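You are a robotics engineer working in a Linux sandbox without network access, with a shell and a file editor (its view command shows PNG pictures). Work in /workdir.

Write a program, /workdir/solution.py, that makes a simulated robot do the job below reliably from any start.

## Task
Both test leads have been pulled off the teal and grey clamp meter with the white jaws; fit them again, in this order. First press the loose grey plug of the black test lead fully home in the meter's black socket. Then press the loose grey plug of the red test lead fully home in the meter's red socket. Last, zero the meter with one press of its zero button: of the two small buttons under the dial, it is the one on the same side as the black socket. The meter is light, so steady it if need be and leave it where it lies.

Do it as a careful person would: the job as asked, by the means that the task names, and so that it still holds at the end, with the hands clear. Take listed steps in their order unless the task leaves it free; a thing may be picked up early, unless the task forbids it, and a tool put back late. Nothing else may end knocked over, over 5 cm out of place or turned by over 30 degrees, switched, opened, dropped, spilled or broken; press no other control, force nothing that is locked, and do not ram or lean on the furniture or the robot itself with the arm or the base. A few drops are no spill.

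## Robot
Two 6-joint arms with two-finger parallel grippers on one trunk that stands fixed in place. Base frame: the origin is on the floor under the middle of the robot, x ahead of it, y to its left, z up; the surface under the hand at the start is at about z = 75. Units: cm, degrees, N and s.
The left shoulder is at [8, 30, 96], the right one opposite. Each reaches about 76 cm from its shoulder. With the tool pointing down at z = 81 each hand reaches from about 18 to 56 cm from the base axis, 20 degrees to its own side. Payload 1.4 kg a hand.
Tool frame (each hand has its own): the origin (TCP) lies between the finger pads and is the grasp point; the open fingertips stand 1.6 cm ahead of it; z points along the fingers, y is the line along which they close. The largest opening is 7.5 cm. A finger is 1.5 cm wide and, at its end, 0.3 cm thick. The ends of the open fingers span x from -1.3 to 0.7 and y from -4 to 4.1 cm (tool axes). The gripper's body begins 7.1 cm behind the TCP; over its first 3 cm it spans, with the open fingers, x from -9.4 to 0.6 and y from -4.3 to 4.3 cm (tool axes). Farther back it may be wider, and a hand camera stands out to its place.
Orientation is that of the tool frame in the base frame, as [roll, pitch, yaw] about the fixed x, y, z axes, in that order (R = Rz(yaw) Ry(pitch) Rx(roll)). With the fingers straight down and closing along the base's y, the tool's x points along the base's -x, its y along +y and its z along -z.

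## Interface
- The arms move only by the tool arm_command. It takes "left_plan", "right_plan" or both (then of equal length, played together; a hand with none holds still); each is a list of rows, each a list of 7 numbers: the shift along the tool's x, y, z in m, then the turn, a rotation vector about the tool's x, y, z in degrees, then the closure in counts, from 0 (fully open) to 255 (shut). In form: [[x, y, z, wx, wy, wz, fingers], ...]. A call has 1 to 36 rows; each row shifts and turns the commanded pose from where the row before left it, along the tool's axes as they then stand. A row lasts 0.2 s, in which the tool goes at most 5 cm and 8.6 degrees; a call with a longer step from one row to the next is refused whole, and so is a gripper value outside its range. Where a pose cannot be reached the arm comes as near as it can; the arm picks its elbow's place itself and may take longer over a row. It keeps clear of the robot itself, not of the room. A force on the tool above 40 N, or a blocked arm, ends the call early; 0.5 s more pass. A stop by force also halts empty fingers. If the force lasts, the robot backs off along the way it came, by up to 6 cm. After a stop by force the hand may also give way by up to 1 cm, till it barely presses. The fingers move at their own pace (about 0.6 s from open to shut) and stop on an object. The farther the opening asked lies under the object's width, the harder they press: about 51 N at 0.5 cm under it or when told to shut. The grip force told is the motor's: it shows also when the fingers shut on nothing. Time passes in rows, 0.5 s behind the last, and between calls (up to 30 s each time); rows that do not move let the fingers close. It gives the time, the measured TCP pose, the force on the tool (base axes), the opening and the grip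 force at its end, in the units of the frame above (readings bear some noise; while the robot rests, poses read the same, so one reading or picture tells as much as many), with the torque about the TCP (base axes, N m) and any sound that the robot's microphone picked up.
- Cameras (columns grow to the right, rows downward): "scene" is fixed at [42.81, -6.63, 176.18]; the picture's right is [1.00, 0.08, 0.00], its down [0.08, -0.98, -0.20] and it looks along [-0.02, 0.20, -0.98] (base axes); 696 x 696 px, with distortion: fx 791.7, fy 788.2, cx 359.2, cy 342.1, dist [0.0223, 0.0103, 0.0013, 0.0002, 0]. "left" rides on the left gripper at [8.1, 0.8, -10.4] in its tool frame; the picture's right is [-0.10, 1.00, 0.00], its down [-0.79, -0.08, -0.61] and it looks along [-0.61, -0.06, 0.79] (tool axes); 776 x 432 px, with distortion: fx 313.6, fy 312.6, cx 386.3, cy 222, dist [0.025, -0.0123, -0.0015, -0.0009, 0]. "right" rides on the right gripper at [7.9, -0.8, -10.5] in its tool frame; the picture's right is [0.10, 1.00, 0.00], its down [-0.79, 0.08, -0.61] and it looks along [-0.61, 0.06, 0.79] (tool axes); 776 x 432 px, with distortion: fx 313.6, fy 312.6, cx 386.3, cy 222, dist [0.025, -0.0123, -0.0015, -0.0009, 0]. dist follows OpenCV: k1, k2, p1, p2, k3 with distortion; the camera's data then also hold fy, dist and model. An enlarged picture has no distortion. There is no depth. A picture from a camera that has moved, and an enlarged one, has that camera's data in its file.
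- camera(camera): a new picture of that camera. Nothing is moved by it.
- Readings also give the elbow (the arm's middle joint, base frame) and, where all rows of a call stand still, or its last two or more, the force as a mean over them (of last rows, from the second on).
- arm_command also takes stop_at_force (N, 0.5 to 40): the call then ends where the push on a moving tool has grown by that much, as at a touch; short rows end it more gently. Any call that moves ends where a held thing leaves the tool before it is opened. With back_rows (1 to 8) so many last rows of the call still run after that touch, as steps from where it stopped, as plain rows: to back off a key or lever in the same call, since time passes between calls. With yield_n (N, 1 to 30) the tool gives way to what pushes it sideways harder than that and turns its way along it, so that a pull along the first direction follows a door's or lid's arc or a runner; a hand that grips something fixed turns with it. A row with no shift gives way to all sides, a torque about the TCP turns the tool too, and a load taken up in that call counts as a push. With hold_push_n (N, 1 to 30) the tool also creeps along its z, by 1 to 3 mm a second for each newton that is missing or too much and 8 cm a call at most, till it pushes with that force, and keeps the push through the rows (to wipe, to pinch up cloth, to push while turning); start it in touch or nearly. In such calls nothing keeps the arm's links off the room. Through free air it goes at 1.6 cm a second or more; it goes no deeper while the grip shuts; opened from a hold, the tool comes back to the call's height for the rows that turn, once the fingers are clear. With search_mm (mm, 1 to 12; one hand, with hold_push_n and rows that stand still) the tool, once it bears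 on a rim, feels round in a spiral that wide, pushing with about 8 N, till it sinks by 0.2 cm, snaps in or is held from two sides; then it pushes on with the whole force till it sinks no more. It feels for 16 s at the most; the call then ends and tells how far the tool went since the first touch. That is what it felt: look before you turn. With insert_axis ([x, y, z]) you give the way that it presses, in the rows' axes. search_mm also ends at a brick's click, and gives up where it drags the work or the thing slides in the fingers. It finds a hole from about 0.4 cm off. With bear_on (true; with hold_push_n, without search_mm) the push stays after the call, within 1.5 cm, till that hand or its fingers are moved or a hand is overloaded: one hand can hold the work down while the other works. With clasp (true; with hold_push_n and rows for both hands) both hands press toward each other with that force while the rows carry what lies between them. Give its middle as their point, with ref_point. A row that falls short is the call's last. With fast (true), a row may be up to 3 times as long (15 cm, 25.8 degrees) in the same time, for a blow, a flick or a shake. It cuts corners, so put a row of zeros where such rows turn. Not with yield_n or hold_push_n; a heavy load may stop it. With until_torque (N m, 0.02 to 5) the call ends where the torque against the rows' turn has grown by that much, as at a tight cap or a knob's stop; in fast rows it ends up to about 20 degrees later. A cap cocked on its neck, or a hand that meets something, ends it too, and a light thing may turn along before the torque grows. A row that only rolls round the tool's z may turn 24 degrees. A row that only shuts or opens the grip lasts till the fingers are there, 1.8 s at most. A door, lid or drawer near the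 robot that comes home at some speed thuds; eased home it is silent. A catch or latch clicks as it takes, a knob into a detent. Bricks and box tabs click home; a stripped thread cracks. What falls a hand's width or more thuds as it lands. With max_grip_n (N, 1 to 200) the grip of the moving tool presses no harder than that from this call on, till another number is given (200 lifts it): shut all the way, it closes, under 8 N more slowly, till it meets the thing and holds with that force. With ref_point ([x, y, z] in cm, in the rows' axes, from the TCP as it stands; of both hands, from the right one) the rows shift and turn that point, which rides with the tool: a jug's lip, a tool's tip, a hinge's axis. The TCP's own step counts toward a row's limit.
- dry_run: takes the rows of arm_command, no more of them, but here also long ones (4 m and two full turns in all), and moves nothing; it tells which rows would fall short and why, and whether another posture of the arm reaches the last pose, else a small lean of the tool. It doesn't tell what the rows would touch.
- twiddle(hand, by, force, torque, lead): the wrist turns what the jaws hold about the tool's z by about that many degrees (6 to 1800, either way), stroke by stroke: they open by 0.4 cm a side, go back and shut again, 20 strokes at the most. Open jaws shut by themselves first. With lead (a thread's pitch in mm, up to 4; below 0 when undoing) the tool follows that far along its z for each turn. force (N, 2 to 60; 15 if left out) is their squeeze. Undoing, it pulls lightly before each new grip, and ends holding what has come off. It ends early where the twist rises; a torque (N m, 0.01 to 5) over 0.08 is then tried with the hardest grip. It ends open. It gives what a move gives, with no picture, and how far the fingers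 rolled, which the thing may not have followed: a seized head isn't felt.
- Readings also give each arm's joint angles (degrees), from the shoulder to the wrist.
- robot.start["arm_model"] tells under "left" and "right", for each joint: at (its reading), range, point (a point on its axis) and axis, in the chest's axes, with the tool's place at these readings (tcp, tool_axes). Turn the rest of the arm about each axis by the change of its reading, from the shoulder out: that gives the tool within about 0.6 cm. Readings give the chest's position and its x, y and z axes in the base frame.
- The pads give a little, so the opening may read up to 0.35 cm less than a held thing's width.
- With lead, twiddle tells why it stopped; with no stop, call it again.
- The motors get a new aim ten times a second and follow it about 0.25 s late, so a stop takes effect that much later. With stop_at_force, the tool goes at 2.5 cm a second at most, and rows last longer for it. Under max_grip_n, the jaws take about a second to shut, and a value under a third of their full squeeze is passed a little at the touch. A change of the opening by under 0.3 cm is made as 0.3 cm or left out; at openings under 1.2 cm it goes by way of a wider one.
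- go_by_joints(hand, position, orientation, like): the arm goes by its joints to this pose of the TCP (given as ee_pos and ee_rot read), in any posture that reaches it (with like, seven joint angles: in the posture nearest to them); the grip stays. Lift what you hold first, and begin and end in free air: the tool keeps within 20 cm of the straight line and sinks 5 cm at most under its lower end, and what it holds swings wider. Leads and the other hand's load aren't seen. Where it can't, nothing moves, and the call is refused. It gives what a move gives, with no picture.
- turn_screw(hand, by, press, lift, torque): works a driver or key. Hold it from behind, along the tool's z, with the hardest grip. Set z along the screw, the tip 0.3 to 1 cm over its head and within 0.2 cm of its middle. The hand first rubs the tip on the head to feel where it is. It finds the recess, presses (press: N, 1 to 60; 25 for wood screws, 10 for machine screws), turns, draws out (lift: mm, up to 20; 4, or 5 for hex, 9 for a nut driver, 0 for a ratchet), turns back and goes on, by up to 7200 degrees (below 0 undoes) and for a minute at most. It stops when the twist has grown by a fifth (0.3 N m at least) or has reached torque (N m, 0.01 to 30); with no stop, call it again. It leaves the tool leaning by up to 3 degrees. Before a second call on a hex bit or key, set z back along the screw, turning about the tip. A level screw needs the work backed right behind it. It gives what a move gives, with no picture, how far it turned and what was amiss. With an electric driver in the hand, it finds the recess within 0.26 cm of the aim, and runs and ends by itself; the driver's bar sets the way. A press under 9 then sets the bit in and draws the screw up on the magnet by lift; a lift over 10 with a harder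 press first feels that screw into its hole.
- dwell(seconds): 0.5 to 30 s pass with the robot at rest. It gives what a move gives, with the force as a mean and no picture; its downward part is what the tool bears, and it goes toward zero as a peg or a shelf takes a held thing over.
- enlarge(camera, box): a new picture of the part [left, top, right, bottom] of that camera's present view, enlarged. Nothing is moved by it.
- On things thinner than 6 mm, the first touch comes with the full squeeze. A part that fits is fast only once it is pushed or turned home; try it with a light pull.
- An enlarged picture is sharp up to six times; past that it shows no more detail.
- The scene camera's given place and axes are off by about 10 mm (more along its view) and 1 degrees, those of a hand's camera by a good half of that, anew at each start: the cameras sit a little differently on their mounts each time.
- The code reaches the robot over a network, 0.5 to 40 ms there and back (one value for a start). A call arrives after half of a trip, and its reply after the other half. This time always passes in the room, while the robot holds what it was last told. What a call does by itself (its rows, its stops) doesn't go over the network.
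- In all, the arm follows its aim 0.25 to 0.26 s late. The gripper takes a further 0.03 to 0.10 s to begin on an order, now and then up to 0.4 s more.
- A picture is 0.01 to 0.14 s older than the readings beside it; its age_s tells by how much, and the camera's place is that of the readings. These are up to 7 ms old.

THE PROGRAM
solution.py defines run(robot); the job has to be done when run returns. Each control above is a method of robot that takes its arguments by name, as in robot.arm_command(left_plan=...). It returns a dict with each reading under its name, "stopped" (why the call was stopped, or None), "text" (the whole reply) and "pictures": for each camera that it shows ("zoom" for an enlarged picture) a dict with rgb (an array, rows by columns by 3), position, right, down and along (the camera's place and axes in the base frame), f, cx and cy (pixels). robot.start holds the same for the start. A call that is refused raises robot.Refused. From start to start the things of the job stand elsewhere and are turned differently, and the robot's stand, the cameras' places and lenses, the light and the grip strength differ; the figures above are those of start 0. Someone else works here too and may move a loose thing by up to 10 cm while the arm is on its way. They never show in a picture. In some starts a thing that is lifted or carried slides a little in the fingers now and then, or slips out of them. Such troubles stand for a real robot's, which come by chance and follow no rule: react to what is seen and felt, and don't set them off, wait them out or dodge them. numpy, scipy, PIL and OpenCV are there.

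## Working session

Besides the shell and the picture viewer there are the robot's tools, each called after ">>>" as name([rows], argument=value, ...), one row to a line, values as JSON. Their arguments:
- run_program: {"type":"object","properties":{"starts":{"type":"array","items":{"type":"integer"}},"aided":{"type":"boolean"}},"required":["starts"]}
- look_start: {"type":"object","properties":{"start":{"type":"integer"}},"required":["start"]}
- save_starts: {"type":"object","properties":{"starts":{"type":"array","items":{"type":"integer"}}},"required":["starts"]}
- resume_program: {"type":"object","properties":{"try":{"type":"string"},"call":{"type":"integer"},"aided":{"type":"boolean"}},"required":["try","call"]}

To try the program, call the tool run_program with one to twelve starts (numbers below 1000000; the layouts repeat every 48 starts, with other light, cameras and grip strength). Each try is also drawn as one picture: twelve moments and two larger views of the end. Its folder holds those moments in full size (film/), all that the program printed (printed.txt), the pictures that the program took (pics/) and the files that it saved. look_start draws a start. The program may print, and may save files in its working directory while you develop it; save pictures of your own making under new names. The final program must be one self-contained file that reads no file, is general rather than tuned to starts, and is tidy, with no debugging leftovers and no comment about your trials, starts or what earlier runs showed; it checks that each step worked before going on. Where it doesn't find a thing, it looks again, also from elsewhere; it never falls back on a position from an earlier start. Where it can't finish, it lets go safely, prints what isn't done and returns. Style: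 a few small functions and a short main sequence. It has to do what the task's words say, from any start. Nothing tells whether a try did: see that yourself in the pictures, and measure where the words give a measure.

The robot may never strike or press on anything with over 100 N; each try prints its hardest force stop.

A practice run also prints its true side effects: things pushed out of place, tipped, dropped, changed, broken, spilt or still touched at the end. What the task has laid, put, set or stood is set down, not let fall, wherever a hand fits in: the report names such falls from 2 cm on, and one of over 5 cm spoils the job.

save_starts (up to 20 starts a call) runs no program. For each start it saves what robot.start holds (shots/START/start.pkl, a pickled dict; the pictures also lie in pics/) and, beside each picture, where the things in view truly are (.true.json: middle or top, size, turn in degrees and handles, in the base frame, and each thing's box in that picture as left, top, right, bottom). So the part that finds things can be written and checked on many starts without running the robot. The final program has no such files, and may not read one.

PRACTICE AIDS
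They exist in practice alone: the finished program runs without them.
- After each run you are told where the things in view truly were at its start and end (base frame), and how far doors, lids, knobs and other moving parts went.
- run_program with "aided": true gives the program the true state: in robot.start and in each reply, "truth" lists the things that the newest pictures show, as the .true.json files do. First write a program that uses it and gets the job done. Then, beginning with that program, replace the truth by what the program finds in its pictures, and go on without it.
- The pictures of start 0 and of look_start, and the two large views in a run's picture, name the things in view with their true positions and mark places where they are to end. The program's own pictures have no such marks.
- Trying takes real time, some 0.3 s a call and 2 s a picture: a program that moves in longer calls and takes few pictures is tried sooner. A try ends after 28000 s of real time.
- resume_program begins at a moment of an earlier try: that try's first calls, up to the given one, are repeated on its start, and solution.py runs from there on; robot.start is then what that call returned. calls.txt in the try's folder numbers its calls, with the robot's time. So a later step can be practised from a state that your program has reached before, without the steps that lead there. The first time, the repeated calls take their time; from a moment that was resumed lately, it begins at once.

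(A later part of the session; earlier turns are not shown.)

```bash
cd /workdir && cat dev/p4_arm.py dev/ecommon.py dev/e3.py dev/e4.py
```

```text
# ---------------------------------------------------------------- the arms

SHOULDER = {"left": np.array([6.0, 30, 96]), "right": np.array([6.0, -30, 96])}
UPPER_ARM, FOREARM, WRIST, HAND = 26.39, 25.22, 7.39, np.array([4.4, 0, 16.72])
LIMITS = np.array([[-120, -80, 14, -84, -80, -113], [120, 100, 150, 84, 80, 113]])
PLAY = np.array([0.7, 1.6, 1.2, 1.6, 1.4, 1.2])
DOWN = np.diag([-1.0, 1, -1])


def tool(origin, heading, tilt=0.0, roll=0.0):
    """A pose with the fingers down, leaning by tilt toward heading, that is, away from the hand's camera."""
    return frame(origin, turn(heading * Z) @ turn(-tilt * Y) @ turn(roll * X) @ DOWN)


def joints_of(side, T):
    """Swing, shoulder, elbow, and the wrist's pitch, yaw and roll for a tool pose; the elbow is 0 if out of reach."""
    R = T[:3, :3]
    wrist = T[:3, 3] - R @ HAND - SHOULDER[side]
    swing = bearing(wrist)
    local = turn(-swing * Z) @ R
    pitch, yaw = np.arctan2(local[0, 2], local[2, 2]) % (2 * np.pi), np.arcsin(np.clip(local[1, 2], -1, 1))
    out, up = np.hypot(*wrist[:2]) - 2 - WRIST * np.sin(pitch), wrist[2] - WRIST * np.cos(pitch)
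    elbow = np.arccos(np.clip((out ** 2 + up ** 2 - UPPER_ARM ** 2 - FOREARM ** 2) / (2 * UPPER_ARM * FOREARM), -1, 1))
    shoulder = np.arctan2(out, up) - np.arctan2(FOREARM * np.sin(elbow), UPPER_ARM + FOREARM * np.cos(elbow))
    return np.append(swing, np.degrees([shoulder, elbow, pitch - shoulder - elbow - np.radians(13.78), yaw, np.arctan2(local[1, 0], local[1, 1])]))


def pose_at(side, joints):
    swing, shoulder, elbow, bend, yaw, roll = joints
    pitch = shoulder + elbow + bend + 13.78
    links = turn(shoulder * Y) @ Z * UPPER_ARM + turn((shoulder + elbow) * Y) @ Z * FOREARM + turn(pitch * Y) @ Z * WRIST
    R = turn(swing * Z) @ turn(pitch * Y) @ turn(-yaw * X) @ turn(roll * Z)
    return frame(SHOULDER[side] + turn(swing * Z) @ (links + 2 * X) + R @ HAND, R)


def leeway(side, T):
    """Degrees to the nearest joint limit; the camera meets the forearm before the wrist's own limit."""
    q = joints_of(side, T)
    return min(*(q - LIMITS[0]), *(LIMITS[1] - q), 72 + abs(q[5]) / 4 - q[3])


def between(A, B, share):
    step = turn_of(A[:3, :3].T @ B[:3, :3])
    return frame(A[:3, 3] + share * (B[:3, 3] - A[:3, 3]), A[:3, :3] @ turn(share * step))


def steps(A, B, length, rotation=6.0):
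    count = max(np.linalg.norm(B[:3, 3] - A[:3, 3]) / length, np.linalg.norm(turn_of(A[:3, :3].T @ B[:3, :3])) / rotation, 1e-6)
    return [between(A, B, share) for share in np.linspace(0, 1, int(np.ceil(count)) + 1)[1:]]


class Arm:
    """One arm with its camera. `aim` is the commanded pose, `pose` the one that is read."""

    def __init__(self, robot, side):
        self.robot, self.side, self.opening = robot, side, 7.5
        self.read(robot.start)
        self.aim = self.pose
        picture = robot.start["pictures"][side]
        self.cast, self.size = colour_cast(picture), np.array(picture["rgb"].shape[1::-1])
        self.lens = picture["f"], np.array([picture["cx"], picture["cy"]])
        self.camera = inv(self.pose) @ frame(picture["position"], np.array([picture["right"], picture["down"], picture["along"]]).T)
        self.mount = None

    def read(self, reply):
        self.reply = reply
        self.pose = frame(reply[self.side + "_ee_pos"], Rotation.from_euler("xyz", reply[self.side + "_ee_rot"], degrees=True).as_matrix())
        self.gap, self.force = reply[self.side + "_finger_gap"], np.array(reply[self.side + "_force"])

    def play(self, poses, **options):
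        """Run through poses, one row each; True unless the robot stopped early."""
        closure = int(np.clip(round(255 * (1 - self.opening / 7.5)), 0, 255))
        for first in range(0, len(poses), 36):
            rows = []
            for pose in poses[first:first + 36]:
                step = inv(self.aim) @ pose
                rows.append([*map(float, step[:3, 3] / 100), *map(float, turn_of(step[:3, :3])), closure])
                self.aim = pose
            self.read(self.robot.arm_command(**{self.side + "_plan": rows}, **options))
            LOG.append(dict(tag="move", side=self.side, aim=self.aim, r={k: v for k, v in self.reply.items() if k != "pictures"}))
            if self.reply["stopped"]:
                print("   stopped:", self.reply["stopped"])
                self.aim = self.pose
                return False
        return True

    def slide(self, goal, length=2.0, **options):
        return self.play(steps(self.aim, goal, length), **options)

    def travel(self, goal, length=3.0):
        """Through free air by the joints, never lower than at the ends."""
        start, end = joints_of(self.side, self.aim), joints_of(self.side, goal)
        poses, last = [], self.aim
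        count = int(abs(end - start).max() / 4) + 1
        for share in np.linspace(0, 1, count + 1)[1:]:
            pose = pose_at(self.side, start + share * (end - start))
            pose[2, 3] = max(pose[2, 3], self.aim[2, 3] + share * (goal[2, 3] - self.aim[2, 3]))
            poses += steps(last, pose, length, 8.0)
            last = pose
        return self.play(poses)

    def settle(self, goal, onward):
        """Come to rest at the commanded goal with every joint's friction taken up for a move along onward."""
        joints = joints_of(self.side, goal)
        signs = np.where(joints_of(self.side, shifted(goal, 0.5 * onward)) - joints > -0.03, 1, -1)
        before = pose_at(self.side, joints - signs * PLAY)
        return self.play(steps(self.aim, before, 1.5) + [before] + [between(before, goal, s) for s in (0.4, 0.7, 0.9, 1, 1)])

    def grip(self, opening, **options):
        self.opening = opening
        return self.play([self.aim] * 3, **options)

    def look(self, points, margin=1.0):
        """An enlarged picture that holds these points."""
        camera = self.pose @ (np.eye(4) if self.mount is None else self.mount) @ self.camera
        local = apply(inv(camera), points)
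        f, centre = self.lens
        pixels = f * local[:, :2] / np.maximum(local[:, 2:], 3) + centre
        picture = enlarge(self.robot, self.side, self.size, pixels, margin * f / max(local[:, 2].min(), 3))
        fix = np.eye(4) if self.mount is None else self.pose @ self.mount @ inv(self.pose)
        view = View(picture, self.cast, fix)
        if self.mount is not None:
            view.hidden = [view.hull(self.pose, part)[1] for part in finger_parts(self.gap).values()]
        LOG.append(dict(tag="view", side=self.side, pic=picture, cast=self.cast, fix=fix, pose=self.pose, gap=self.gap, truth=TRUTH[0]))
        return view

    def calibrate(self):
        """Find how the camera sits on its mount from the fingertips it shows."""
        self.mount = None
        view = self.look(apply(self.pose, np.vstack(list(finger_parts(self.gap).values()))[[0, 1, 4, 16, 17, 20]]), 1.8)
        fits = [fit(view, self.pose @ frame(start), finger_model(self.gap), (1.0, 0.8, 0.5, 0.3, 0.2, 0.1, 0.05), (1, 1, 1, 0.3, 0.3, 0.3), self.pose)
                for start in (0 * X, 0.8 * X, -0.8 * X, 0.6 * Y, -0.6 * Y)]
        pose, share, _ = max(fits, key=lambda f: f[2])
        self.mount = inv(pose) @ self.pose
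        print("mount", self.side, self.mount[:3, 3], share)
        return share > 0.7


def enlarge(robot, camera, size, pixels, margin):
    low, high = pixels.min(0) - margin, pixels.max(0) + margin
    half = size / 2 * np.clip(((high - low) / size).max(), 1 / 6, 1)
    middle = np.clip((low + high) / 2, half, size - half)
    reply = robot.enlarge(camera=camera, box=[int(round(v)) for v in (*(middle - half), *(middle + half))])
    TRUTH[0] = reply.get("truth")
    return reply["pictures"]["zoom"]


LOG, TRUTH = [], [None]

import pickle
np.set_printoptions(precision=2, suppress=True, linewidth=170)
def attitudes(yaws,rolls,pitches): return [turn(y*Z)@turn(p*Y)@turn(r*X) for y in yaws for r in rolls for p in pitches]
def tru(name):
    for t in TRUTH[0] or []:
        if t['name']==name: return t['centre'],t.get('yaw'),t.get('tilt')
def corners(c): return np.vstack([PLUGS[c][n][::8] for n in ('barrel','tail','pin')])
def see_plug(arm,c,guess,wide):
    v=arm.look(apply(guess,corners(c)),3.0 if wide else 0.8)
    if wide:
        cand=[p for s,p in search(v,[frame(guess[:3,3],R) for R in attitudes(range(0,360,15),(-40,-20,0,20,40),(0,))],*plug_pattern(c),4,3)]
    else: cand=[guess]
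    p,q,n=max([fit(v,p,plug_model(c),(0.5,0.4,0.3,0.2,0.1,0.05,0.03)) for p in cand],key=lambda r:r[2])
    LOG[-1].update(obj=c,fit=p)
    print('plug',c,p[:3,3],p[:3,2],round(bearing(p[:3,0])),round(q,2),round(n)); return p
def see_meter(arm,guess,wide,hide=None):
    v=arm.look(apply(guess,[[-1.5,2.5,0],[-1.5,-2.5,0],[5,2.5,0],[5,-2.5,0],[0,0,3]]),3.0 if wide else 0.3)
    if hide: v.hidden+=[v.hull(arm.pose@hide[1],p)[1] for p in PLUGS[hide[0]].values()]
    if wide: cand=[p for s,p in search(v,[guess@frame(R=turn(a*Z)) for a in (-10,-5,0,5,10)],*meter_pattern(),4,2)]
    else: cand=[guess]
    p,q,n=max([fit(v,p,meter_model,(0.6,0.4,0.3,0.2,0.1,0.05,0.03)) for p in cand],key=lambda r:r[2])
    LOG[-1].update(obj='meter',fit=p)
    print('meter',p[:3,3],p[:3,2],round(bearing(p[:3,0])),round(q,2),round(n)); return p
def grasp_of(c,flip,tilt):
    G=tool([0,0,0],180*flip,tilt); h={'black':1.9,'red':1.2}[c]
    return shifted(G,h*Z-G[:3,:3]@[-0.1,0,0.9])
def state(arm,tag):
    q=joints_of(arm.side,arm.pose); print(tag,'pos',arm.pose[:3,3],'dq',joints_of(arm.side,arm.aim)-q,'F',arm.force,arm.reply[arm.side+'_ft_torque'],'gap',arm.gap,[ (k,v) for k,v in arm.reply.items() if 'sound' in k or 'heard' in k])
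def servo(arm,want,onward,tag):
    d=inv(arm.pose)@want
    print(tag,'err',arm.pose[:3,:3]@d[:3,3],turn_of(d[:3,:3]))
    return d
def run(robot):
    try: main(robot)
    finally: pickle.dump(LOG,open('log.pkl','wb'))
import pickle
np.set_printoptions(precision=2, suppress=True, linewidth=170)
def attitudes(yaws,rolls,pitches): return [turn(y*Z)@turn(p*Y)@turn(r*X) for y in yaws for r in rolls for p in pitches]
def tru(name):
    for t in TRUTH[0] or []:
        if t['name']==name: return t['centre'],t.get('yaw'),t.get('tilt')
def corners(c): return np.vstack([PLUGS[c][n][::8] for n in ('barrel','tail','pin')])
def see_plug(arm,c,guess,wide):
    v=arm.look(apply(guess,corners(c)),3.0 if wide else 0.8)
    if wide:
        cand=[p for s,p in search(v,[frame(guess[:3,3],R) for R in attitudes(range(0,360,15),(-40,-20,0,20,40),(0,))],*plug_pattern(c),4,3)]
    else: cand=[guess]
    p,q,n=max([fit(v,p,plug_model(c),(0.5,0.4,0.3,0.2,0.1,0.05,0.03)) for p in cand],key=lambda r:r[2])
    LOG[-1].update(obj=c,fit=p)
    print('plug',c,p[:3,3],p[:3,2],round(bearing(p[:3,0])),round(q,2),round(n)); return p
def see_meter(arm,guess,wide,hide=None):
    v=arm.look(apply(guess,[[-1.5,2.5,0],[-1.5,-2.5,0],[5,2.5,0],[5,-2.5,0],[0,0,3]]),3.0 if wide else 0.3)
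    if hide: v.hidden+=[v.hull(arm.pose@hide[1],p)[1] for p in PLUGS[hide[0]].values()]
    if wide: cand=[p for s,p in search(v,[guess@frame(R=turn(a*Z)) for a in (-10,-5,0,5,10)],*meter_pattern(),4,2)]
    else: cand=[guess]
    p,q,n=max([fit(v,p,meter_model,(0.6,0.4,0.3,0.2,0.1,0.05,0.03)) for p in cand],key=lambda r:r[2])
    LOG[-1].update(obj='meter',fit=p)
    print('meter',p[:3,3],p[:3,2],round(bearing(p[:3,0])),round(q,2),round(n)); return p
def grasp_of(c,flip,tilt):
    G=tool([0,0,0],180*flip,tilt); h={'black':1.9,'red':1.2}[c]
    return shifted(G,h*Z-G[:3,:3]@[-0.1,0,0.9])
def state(arm,tag):
    q=joints_of(arm.side,arm.pose); print(tag,'pos',arm.pose[:3,3],'dq',joints_of(arm.side,arm.aim)-q,'F',arm.force,arm.reply[arm.side+'_ft_torque'],'gap',arm.gap,[ (k,v) for k,v in arm.reply.items() if 'sound' in k or 'heard' in k])
def servo(arm,want,onward,tag):
    d=inv(arm.pose)@want
    print(tag,'err',arm.pose[:3,:3]@d[:3,3],turn_of(d[:3,:3]))
    return d
def run(robot):
    try: main(robot)
    finally: pickle.dump(LOG,open('log.pkl','wb'))
def main(robot):
    tr={t['name']:t for t in robot.start['truth']}
    c='black'; arm=Arm(robot,'left'); arm.grip(3.0); arm.calibrate()
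    t=tr['black meter plug']; yaw=t['yaw']+24
    P=frame(np.array(t['centre'])-turn(t['yaw']*Z)@[1.27,.52,1.45],turn(yaw*Z))
    m=tr['clamp meter']; M=frame(tr['meter zero button']['centre'],turn((m['yaw']+90)*Z))@frame([-3.45,-1.1,-0.1])
    TILT=25
    flip=max((0,1),key=lambda f:leeway('left',P@grasp_of(c,f,TILT))); g=grasp_of(c,flip,TILT); print('flip',flip)
    arm.travel(shifted(P@g,6*Z)); P=see_plug(arm,c,P,True)
    arm.settle(shifted(P@g,2.5*Z),-Z); state(arm,'hover')
    for i in range(3):
        P=see_plug(arm,c,P,False); d=servo(arm,P@frame(2.5*Z)@g,-Z,'pick')
        if i<2: arm.settle(arm.aim@d,-Z); state(arm,'hover')
    arm.slide(shifted(arm.aim,-2.5*P[:3,2]),0.6); state(arm,'down')
    P=see_plug(arm,c,P,False); servo(arm,P@g,-Z,'at')
    arm.grip(0); state(arm,'grip'); print(arm.reply['left_grasp_force'])
    H=inv(arm.pose)@see_plug(arm,c,P,False); print('held',(g@H)[:3,3],turn_of((g@H)[:3,:3]))
    arm.slide(shifted(arm.aim,9*Z)); state(arm,'up')
    H=inv(arm.pose)@see_plug(arm,c,arm.pose@H,False); print('held',(g@H)[:3,3],turn_of((g@H)[:3,:3]))
    head=bearing(M[:3,3]-SHOULDER['left'])
    S=frame([0,1.1,0],turn((head-bearing(M[:3,0])+180*flip)*Z))
    arm.travel(shifted(M@S@inv(H),6*Z)); 
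    H=inv(arm.pose)@see_plug(arm,c,arm.pose@H,False); print('held',(g@H)[:3,3],turn_of((g@H)[:3,:3]))
    M=see_meter(arm,M,True,(c,H))
    arm.settle(M@S@frame(1.5*Z)@inv(H),-M[:3,2])
    for i in range(4):
        M=see_meter(arm,M,False,(c,H)); d=servo(arm,M@S@frame(1.5*Z)@inv(H),-Z,'ins'); print(tru('black meter plug'))
        if i<3: arm.settle(arm.aim@d,-M[:3,2]); state(arm,'hover')
    for i in range(9):
        good=arm.slide(shifted(arm.aim,-0.5*M[:3,2]),0.2); state(arm,'push%d'%i)
        M=see_meter(arm,M,False,(c,H)); Q=inv(M@S)@arm.pose@H; print('   rel',Q[:3,3],turn_of(Q[:3,:3]),tru('black meter plug'),tru('clamp meter'))
        if not good or abs(arm.force[2])>30: print(arm.reply['text']); break
    H=inv(arm.pose)@see_plug(arm,c,arm.pose@H,False); print('held',(g@H)[:3,3],turn_of((g@H)[:3,:3]))
    arm.slide(shifted(arm.pose,0*Z),0.4); state(arm,'relax')
    arm.grip(2.5); arm.slide(shifted(arm.aim,5*Z),1)
    P=see_plug(arm,c,M@S,False); M=see_meter(arm,M,False); Q=inv(M@S)@P; print('   rel',Q[:3,3],turn_of(Q[:3,:3]),tru('black meter plug'),tru('clamp meter'))
def main(robot):
    tr={t['name']:t for t in robot.start['truth']}
    m=tr['clamp meter']; M=frame(tr['meter zero button']['centre'],turn((m['yaw']+90)*Z))@frame([-3.45,-1.1,-0.1])
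    for side in ('right','left'):
        arm=Arm(robot,side); home=arm.aim; sg=1 if side=='left' else -1
        arm.travel(tool([34,20*sg,90],-20*sg,10)); arm.calibrate()
        rad=bearing(M[:3,3]-SHOULDER[side])
        for dh,tilt,dist in ((0,0,17),(0,25,19),(70,5,16),(-70,10,17),(40,30,20),(-95,-5,15)):
            G=tool([0,0,0],rad+dh,tilt); a=np.radians(22)
            G[:3,3]=apply(M,[4.5,0,0])-G[:3,:3]@(arm.camera[:3,3]+dist*np.array([-np.sin(a),0,np.cos(a)]))
            G[2,3]=max(G[2,3],82.5)
            if leeway(side,G)<2: print('no',side,dh,tilt); continue
            arm.travel(G); v=arm.look(apply(M,[[-1.5,2.5,0],[-1.5,-2.5,0],[12,2.5,0],[12,-2.5,0]]),1.5); LOG[-1].update(guess=M)
        if side=='right': arm.travel(home)
    rng=np.random.default_rng(0)
    for G0 in (tool([36,14,84],-25,20),tool([57,3,84],-28,35)):
        arm.travel(G0)
        def jp(q): return pose_at('left',q)
        def s0(G): return [between(arm.aim,G,s) for s in (.3,.6,.9,1,1)]
        def s1(G,k=1,sg=np.array([1,1,1,-1,1,1])):
            b=jp(joints_of('left',G)-k*sg*PLAY); return steps(arm.aim,b,1.5)+[b]+[between(b,G,s) for s in (0.4,0.7,0.9,1,1)]
        def s2(G):
            b=jp(joints_of('left',G)-1.5*np.array([1,1,1,-1,1,1])*PLAY); return steps(arm.aim,b,1.5)+[b,b]+[between(b,G,s) for s in (.2,.4,.55,.7,.8,.9,.95,1,1)]
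        def s3(G):
            q=joints_of('left',G); return [jp(q+a*np.array([1,1,-1,1,1,1])*PLAY*.8) for a in (.5,1,0,-.85,0,.7,0,-.6,0,.5,0,-.4,0,.3,0,-.2,0,0)]
        def s4(G):
            b=shifted(G,[0.4,0.8,2.0]); return steps(arm.aim,b,1.5)+[b]+[between(b,G,s) for s in (.2,.4,.6,.75,.9,1,1)]
        for name,s in (('direct',s0),('play',s1),('slowplay',s2),('dither',s3),('cart',s4)):
            E=[];Q=[]
            for i in range(7):
                G=shifted(G0,rng.uniform(-.3,.3,3)); arm.play(s(G))
                E.append(np.r_[arm.pose[:3,3]-G[:3,3],turn_of(arm.pose[:3,:3]@G[:3,:3].T)]); Q.append(joints_of('left',G)-joints_of('left',arm.pose))
            print(name,'mean',np.mean(E,0),'sd',np.std(E,0),'dq',np.mean(Q,0),np.std(Q,0))
```

```bash
cd /workdir && cat dev/dbg.py dev/show.py dev/t10.py dev/tab.py dev/sheet.py; cat shots/0/pics/*scene*.true.json 2>/dev/null | head -150
```

```text
import pickle,json,time,sys,glob
for n in ('p1_geom','p2_shapes','p3_vision','p4_arm','sheet'): exec(open(f'/workdir/dev/{n}.py').read())
np.set_printoptions(precision=2, suppress=True, linewidth=170)
def load(p):
    j=json.load(open(p+'.json')); j={k:(np.array(v) if isinstance(v,list) else v) for k,v in j.items()}; j['rgb']=cv2.imread(p+'.png')[...,::-1].copy(); return j
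def undist(p):
    K=np.array([[p['f'],0,p['cx']],[0,p['fy'],p['cy']],[0,0,1]]); K2=K.copy(); K2[1,1]=p['f']
    q=dict(p); q['rgb']=cv2.undistort(p['rgb'],K,np.array(p['dist']),None,K2); return q
def pose_of(r,hand): return frame(r[hand+'_ee_pos'],Rotation.from_euler('xyz',r[hand+'_ee_rot'],degrees=True).as_matrix())
def draw(view,pose,model,im=None,reach=3):
    if im is None: im=np.ascontiguousarray(np.clip(view.rgb[...,::-1]*165,0,255).astype(np.uint8))
    f=match(view,pose,model,reach)
    if f is None: return im
    P,N,E,W=f; uv=view.project(apply(pose,P)); m=abs(((uv-E)*N).sum(1))
    for p,w,e in zip(uv,W,m): cv2.circle(im,(int(p[0]*16),int(p[1]*16)),18,(0,255,0) if w>.5 and e<1.3 else (0,0,255),-1,cv2.LINE_AA,4)
    return im
def attitudes(yaws,rolls,pitches): return [turn(y*Z)@turn(p*Y)@turn(r*X) for y in yaws for r in rolls for p in pitches]
def bundle(items,params,free,make,model_of,install,reaches=(5,4,3,2.5,2.5),dof=6,prior=None,sig=None):
    """items: [view,pose,key]; make(params,key)->parts; install(params) sets globals"""
    from scipy.sparse import lil_matrix
    p0=dict(params)
    for reach in reaches:
        install(params); D=[]
        for v,pose,key in items:
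            TRACE.clear(); f=match(v,pose,model_of(key),reach); D.append((f,list(TRACE)))
        def res(x,raw=False):
            p=dict(params); p.update(zip(free,x[:len(free)])); out=[]; cache={}
            for i,((v,pose,key),(f,tr)) in enumerate(zip(items,D)):
                if key not in cache: cache[key]=make(p,key)
                parts=cache[key]; s=np.zeros(6); s[:dof]=x[len(free)+dof*i:len(free)+dof*i+dof]
                P=np.vstack([parts[n][a]*(1-w)+parts[n][b]*w for n,a,b,w in tr])
                m=((v.project(apply(pose@frame(s[:3],turn(s[3:]*10)),P))-f[2])*f[1]).sum(1)
                out.append(m[f[3]>.5] if raw else np.sqrt(f[3]*np.log1p((m/max(reach/4,.5))**2))*np.sign(m))
            if not raw: out.append([(p[k]-p0[k])/(sig or {}).get(k,0.3) for k in free])
            return np.concatenate(out)
        x0=np.r_[[params[k] for k in free],np.zeros(dof*len(items))]
        r=least_squares(res,x0,method='lm',max_nfev=15*len(x0))
        x=r.x; e=res(x,True); params.update(zip(free,map(float,x[:len(free)])))
        for i,it in enumerate(items):
            s=np.zeros(6); s[:dof]=x[len(free)+dof*i:len(free)+dof*i+dof]; it[1]=it[1]@frame(s[:3],turn(s[3:]*10))
    install(params)
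    sd=np.sqrt(np.diag(np.linalg.pinv(r.jac.T@r.jac)))[:len(free)]
    print('median miss',np.median(abs(e)),{k:(round(params[k],3),round(float(s),3)) for k,s in zip(free,sd)})
    return params
exec(open('/workdir/dev/dbg.py').read())
def getview(l):
    v=View(l['pic'],l['cast'],l['fix'])
    if l['side']!='scene' and not np.allclose(l['fix'],np.eye(4)): v.hidden=[v.hull(l['pose'],p)[1] for p in finger_parts(l['gap']).values()]
    return v
def views(run): return [l for l in pickle.load(open(glob.glob(f'/workdir/runs/{run}*/log.pkl')[0],'rb')) if l['tag']=='view']
if __name__=='__main__' and len(sys.argv)>1:
    V=views(sys.argv[1]); idx=[int(a) for a in sys.argv[2:]] or range(len(V)); ims=[]
    for i in idx:
        l=V[i]; v=getview(l); im=np.ascontiguousarray(l['pic']['rgb'][...,::-1])
        if 'fit' in l: draw(v,l['fit'],meter_model if l['obj']=='meter' else plug_model(l['obj']),im)
        ims.append(im)
    sheet(ims,3,560,'a',list(idx))
sys_argv=None
import sys; sys.argv=sys.argv[:1]
exec(open('dev/show.py').read())
items=[]
for l in views('007'):
    if 'guess' not in l: continue
    v=getview(l); g=l['guess']
    cand=search(v,[g@frame(R=turn(a*Z)) for a in (-10,-5,0,5,10)],*meter_pattern(),4,2)
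    p,q,n=max([fit(v,p,meter_model,(0.6,0.4,0.3,0.2,0.1,0.05,0.03)) for s,p in cand],key=lambda r:r[2]); print(cand[0][0],q,n,p[:3,3],p[:3,2]); items.append([v,p,0])
V=views('006')
for i in (9,10,12,25):
    l=V[i]; items.append([getview(l),l['fit'],0])
cast=colour_cast(load('runs/004_start0/pics/000_scene'))
for n in ('001','002'):
    v=View(load(f'runs/004_start0/pics/{n}_zoom'),cast); p,q,n=fit(v,frame([53.44,1.52,78.5],turn(-4*Z)),meter_model,(0.3,0.2,0.1,0.05)); print(q,n); items.append([v,p,0])
import inspect
params={k:v.default for k,v in inspect.signature(meter_parts).parameters.items()}
def make(p,k): return meter_parts(**p)
def install(p): METER.update(meter_parts(**p))
bundle(items,params,[k for k in params if k!='sy'],make,lambda k:meter_model,install,(14,10,8,6,4,3,2.5))
for v,p,c in items: print(p[:3,3],p[:3,2],round(bearing(p[:3,0]),1),fit(v,p,meter_model,(0.03,))[1:])
sheet([draw(v,p,meter_model) for v,p,c in items[:8:2]+items[-4:-2]],2,776,'a')
print({k:round(v,3) for k,v in params.items()})
import json,pickle
for s in range(48):
    t=json.load(open(f'shots/{s}/pics/000_scene.true.json'))['things']
    d=pickle.load(open(f'shots/{s}/start.pkl','rb'))
    o={x['name']:x for x in t}
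    def f(n):
        x=o.get(n)
        if not x: return 'none'
        return f"{x['centre']} y{x.get('yaw')} t{x.get('tilt')} s{x.get('size')}"
    print(s,'B',f('black meter plug'),'R',f('red meter plug'),'M',o['clamp meter']['centre'],o['clamp meter']['yaw'],o['clamp meter']['tilt'],'Z',o['meter zero button']['centre'])
import pickle,sys,cv2,numpy as np
def sheet(ims,cols,w,name,labels=None):
    t=[]
    for i,im in enumerate(ims):
        h=int(w*0.56) if ims[0].shape[0]!=ims[0].shape[1] else w
        s=min(w/im.shape[1],h/im.shape[0]); x=cv2.resize(im,None,fx=s,fy=s,interpolation=cv2.INTER_AREA)
        c=np.zeros((h,w,3),np.uint8); c[:x.shape[0],:x.shape[1]]=x[:h,:w]
        if labels: cv2.putText(c,str(labels[i]),(4,16),0,0.55,(0,0,255),2)
        t.append(c)
    while len(t)%cols: t.append(np.zeros_like(t[0]))
    cv2.imwrite(f'/workdir/viz/{name}.png',np.vstack([np.hstack(t[i:i+cols]) for i in range(0,len(t),cols)]))
{"time_s": 0.0, "things": [{"name": "black meter plug", "centre": [39.6, 15.1, 76.4], "size": [3.6, 2.2, 2.9], "yaw": 6.0, "tilt": 1, "foot_top_z": [74.9, 77.9], "box": [331, 308, 359, 328]}, {"name": "clamp meter", "centre": [64.2, -0.9, 76.9], "size": [6.0, 24.1, 3.1], "yaw": -93.0, "tilt": 2, "foot_top_z": [75.2, 78.7], "box": [430, 420, 623, 488]}, {"name": "red meter plug", "centre": [40.0, 8.5, 75.6], "size": [4.3, 2.8, 1.6], "yaw": 89.0, "tilt": 8, "foot_top_z": [74.5, 76.7], "box": [330, 353, 355, 385]}, {"name": "meter zero button", "centre": [57.8, 0.6, 78.6], "handles": [[57.8, 0.6, 78.7]], "moves": "slides", "axis": [-0.01, -0.03, -1.0], "now": -0.0, "shut_open": [0.0, 0.1], "box": [477, 434, 484, 447]}, {"name": "needle post six", "centre": [39.5, -35.5, 78.7], "handles": [[39.5, -35.5, 80.0]], "moves": "turns", "axis": [0.0, 0.0, 1.0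], "pivot": [39.5, -35.5, 77.2], "now": 0.0, "shut_open": [0.0, 25.0]}, {"name": "needle post seven", "centre": [38.1, -35.4, 78.7], "handles": [[38.1, -35.4, 80.0]], "moves": "turns", "axis": [0.0, 0.0, 1.0], "pivot": [38.1, -35.4, 77.2], "now": 0.0, "shut_open": [0.0, 25.0]}, {"name": "probe needle four", "centre": [42.2, -35.4, 78.9], "handles": [[41.5, -38.5, 79.1]], "moves": "slides", "axis": [-0.14, -0.99, -0.01], "now": 0.0, "shut_open": [0.0, 1.2]}, {"name": "needle point three", "centre": [44.6, -33.0, 78.8], "moves": "turns", "axis": [-0.96, 0.27, 0.0], "pivot": [43.9, -35.8, 78.8], "now": 0.2, "shut_open": [0.0, -6.0]}, {"name": "needle post five", "centre": [40.9, -35.5, 78.7], "handles": [[40.9, -35.5, 80.0]], "moves": "turns", "axis": [0.0, 0.0, 1.0], "pivot": [40.9, -35.5, 77.2], "now": 0.0, "shut_open": [0.0, 25.0]}, {"name": "circuit board", "centre": [43.6, -26.6, 78.6], "size": [9.4, 8.0, 1.0], "yaw": 177.0, "tilt": 0, "foot_top_z": [78.1, 79.2], "box": [300, 620, 390, 700]}, {"name": "needle post four", "centre": [42.4, -35.7, 78.7], "handles": [[42.4, -35.7, 80.0]], "moves": "turns", "axis": [0.0, 0.0, 1.0], "pivot": [42.4, -35.7, 77.2], "now": 0.0, "shut_open": [0.0, 25.0]}, {"name": "probe station", "centre": [42.8, -30.5, 76.4], "size": [13.9, 14.7, 2.8], "yaw": 176.0, "tilt": 0, "foot_top_z": [75.0, 77.8], "box": [275, 620, 403, 702]}, {"name": "board holder", "centre": [43.6, -26.6, 77.9], "size": [10.4, 9.0, 1.4], "yaw": 177.0, "tilt": 0, "foot_top_z": [77.2, 78.6], "box": [296, 615, 394, 698]}, {"name": "needle point two", "centre": [45.9, -33.2, 78.8], "moves": "turns", "axis": [-0.99, 0.17, 0.0], "pivot": [45.4, -36.0, 78.8], "now": 0.2, "shut_open": [0.0, -6.0]}, {"name": "needle post three", "centre": [43.9, -35.8, 78.7], "handles": [[43.9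, -35.8, 80.0]], "moves": "turns", "axis": [0.0, 0.0, 1.0], "pivot": [43.9, -35.8, 77.2], "now": 0.0, "shut_open": [0.0, 25.0]}, {"name": "needle point one", "centre": [46.9, -33.2, 78.8], "moves": "turns", "axis": [-1.0, 0.04, 0.0], "pivot": [46.8, -36.2, 78.8], "now": 0.2, "shut_open": [0.0, -6.0]}]}
```

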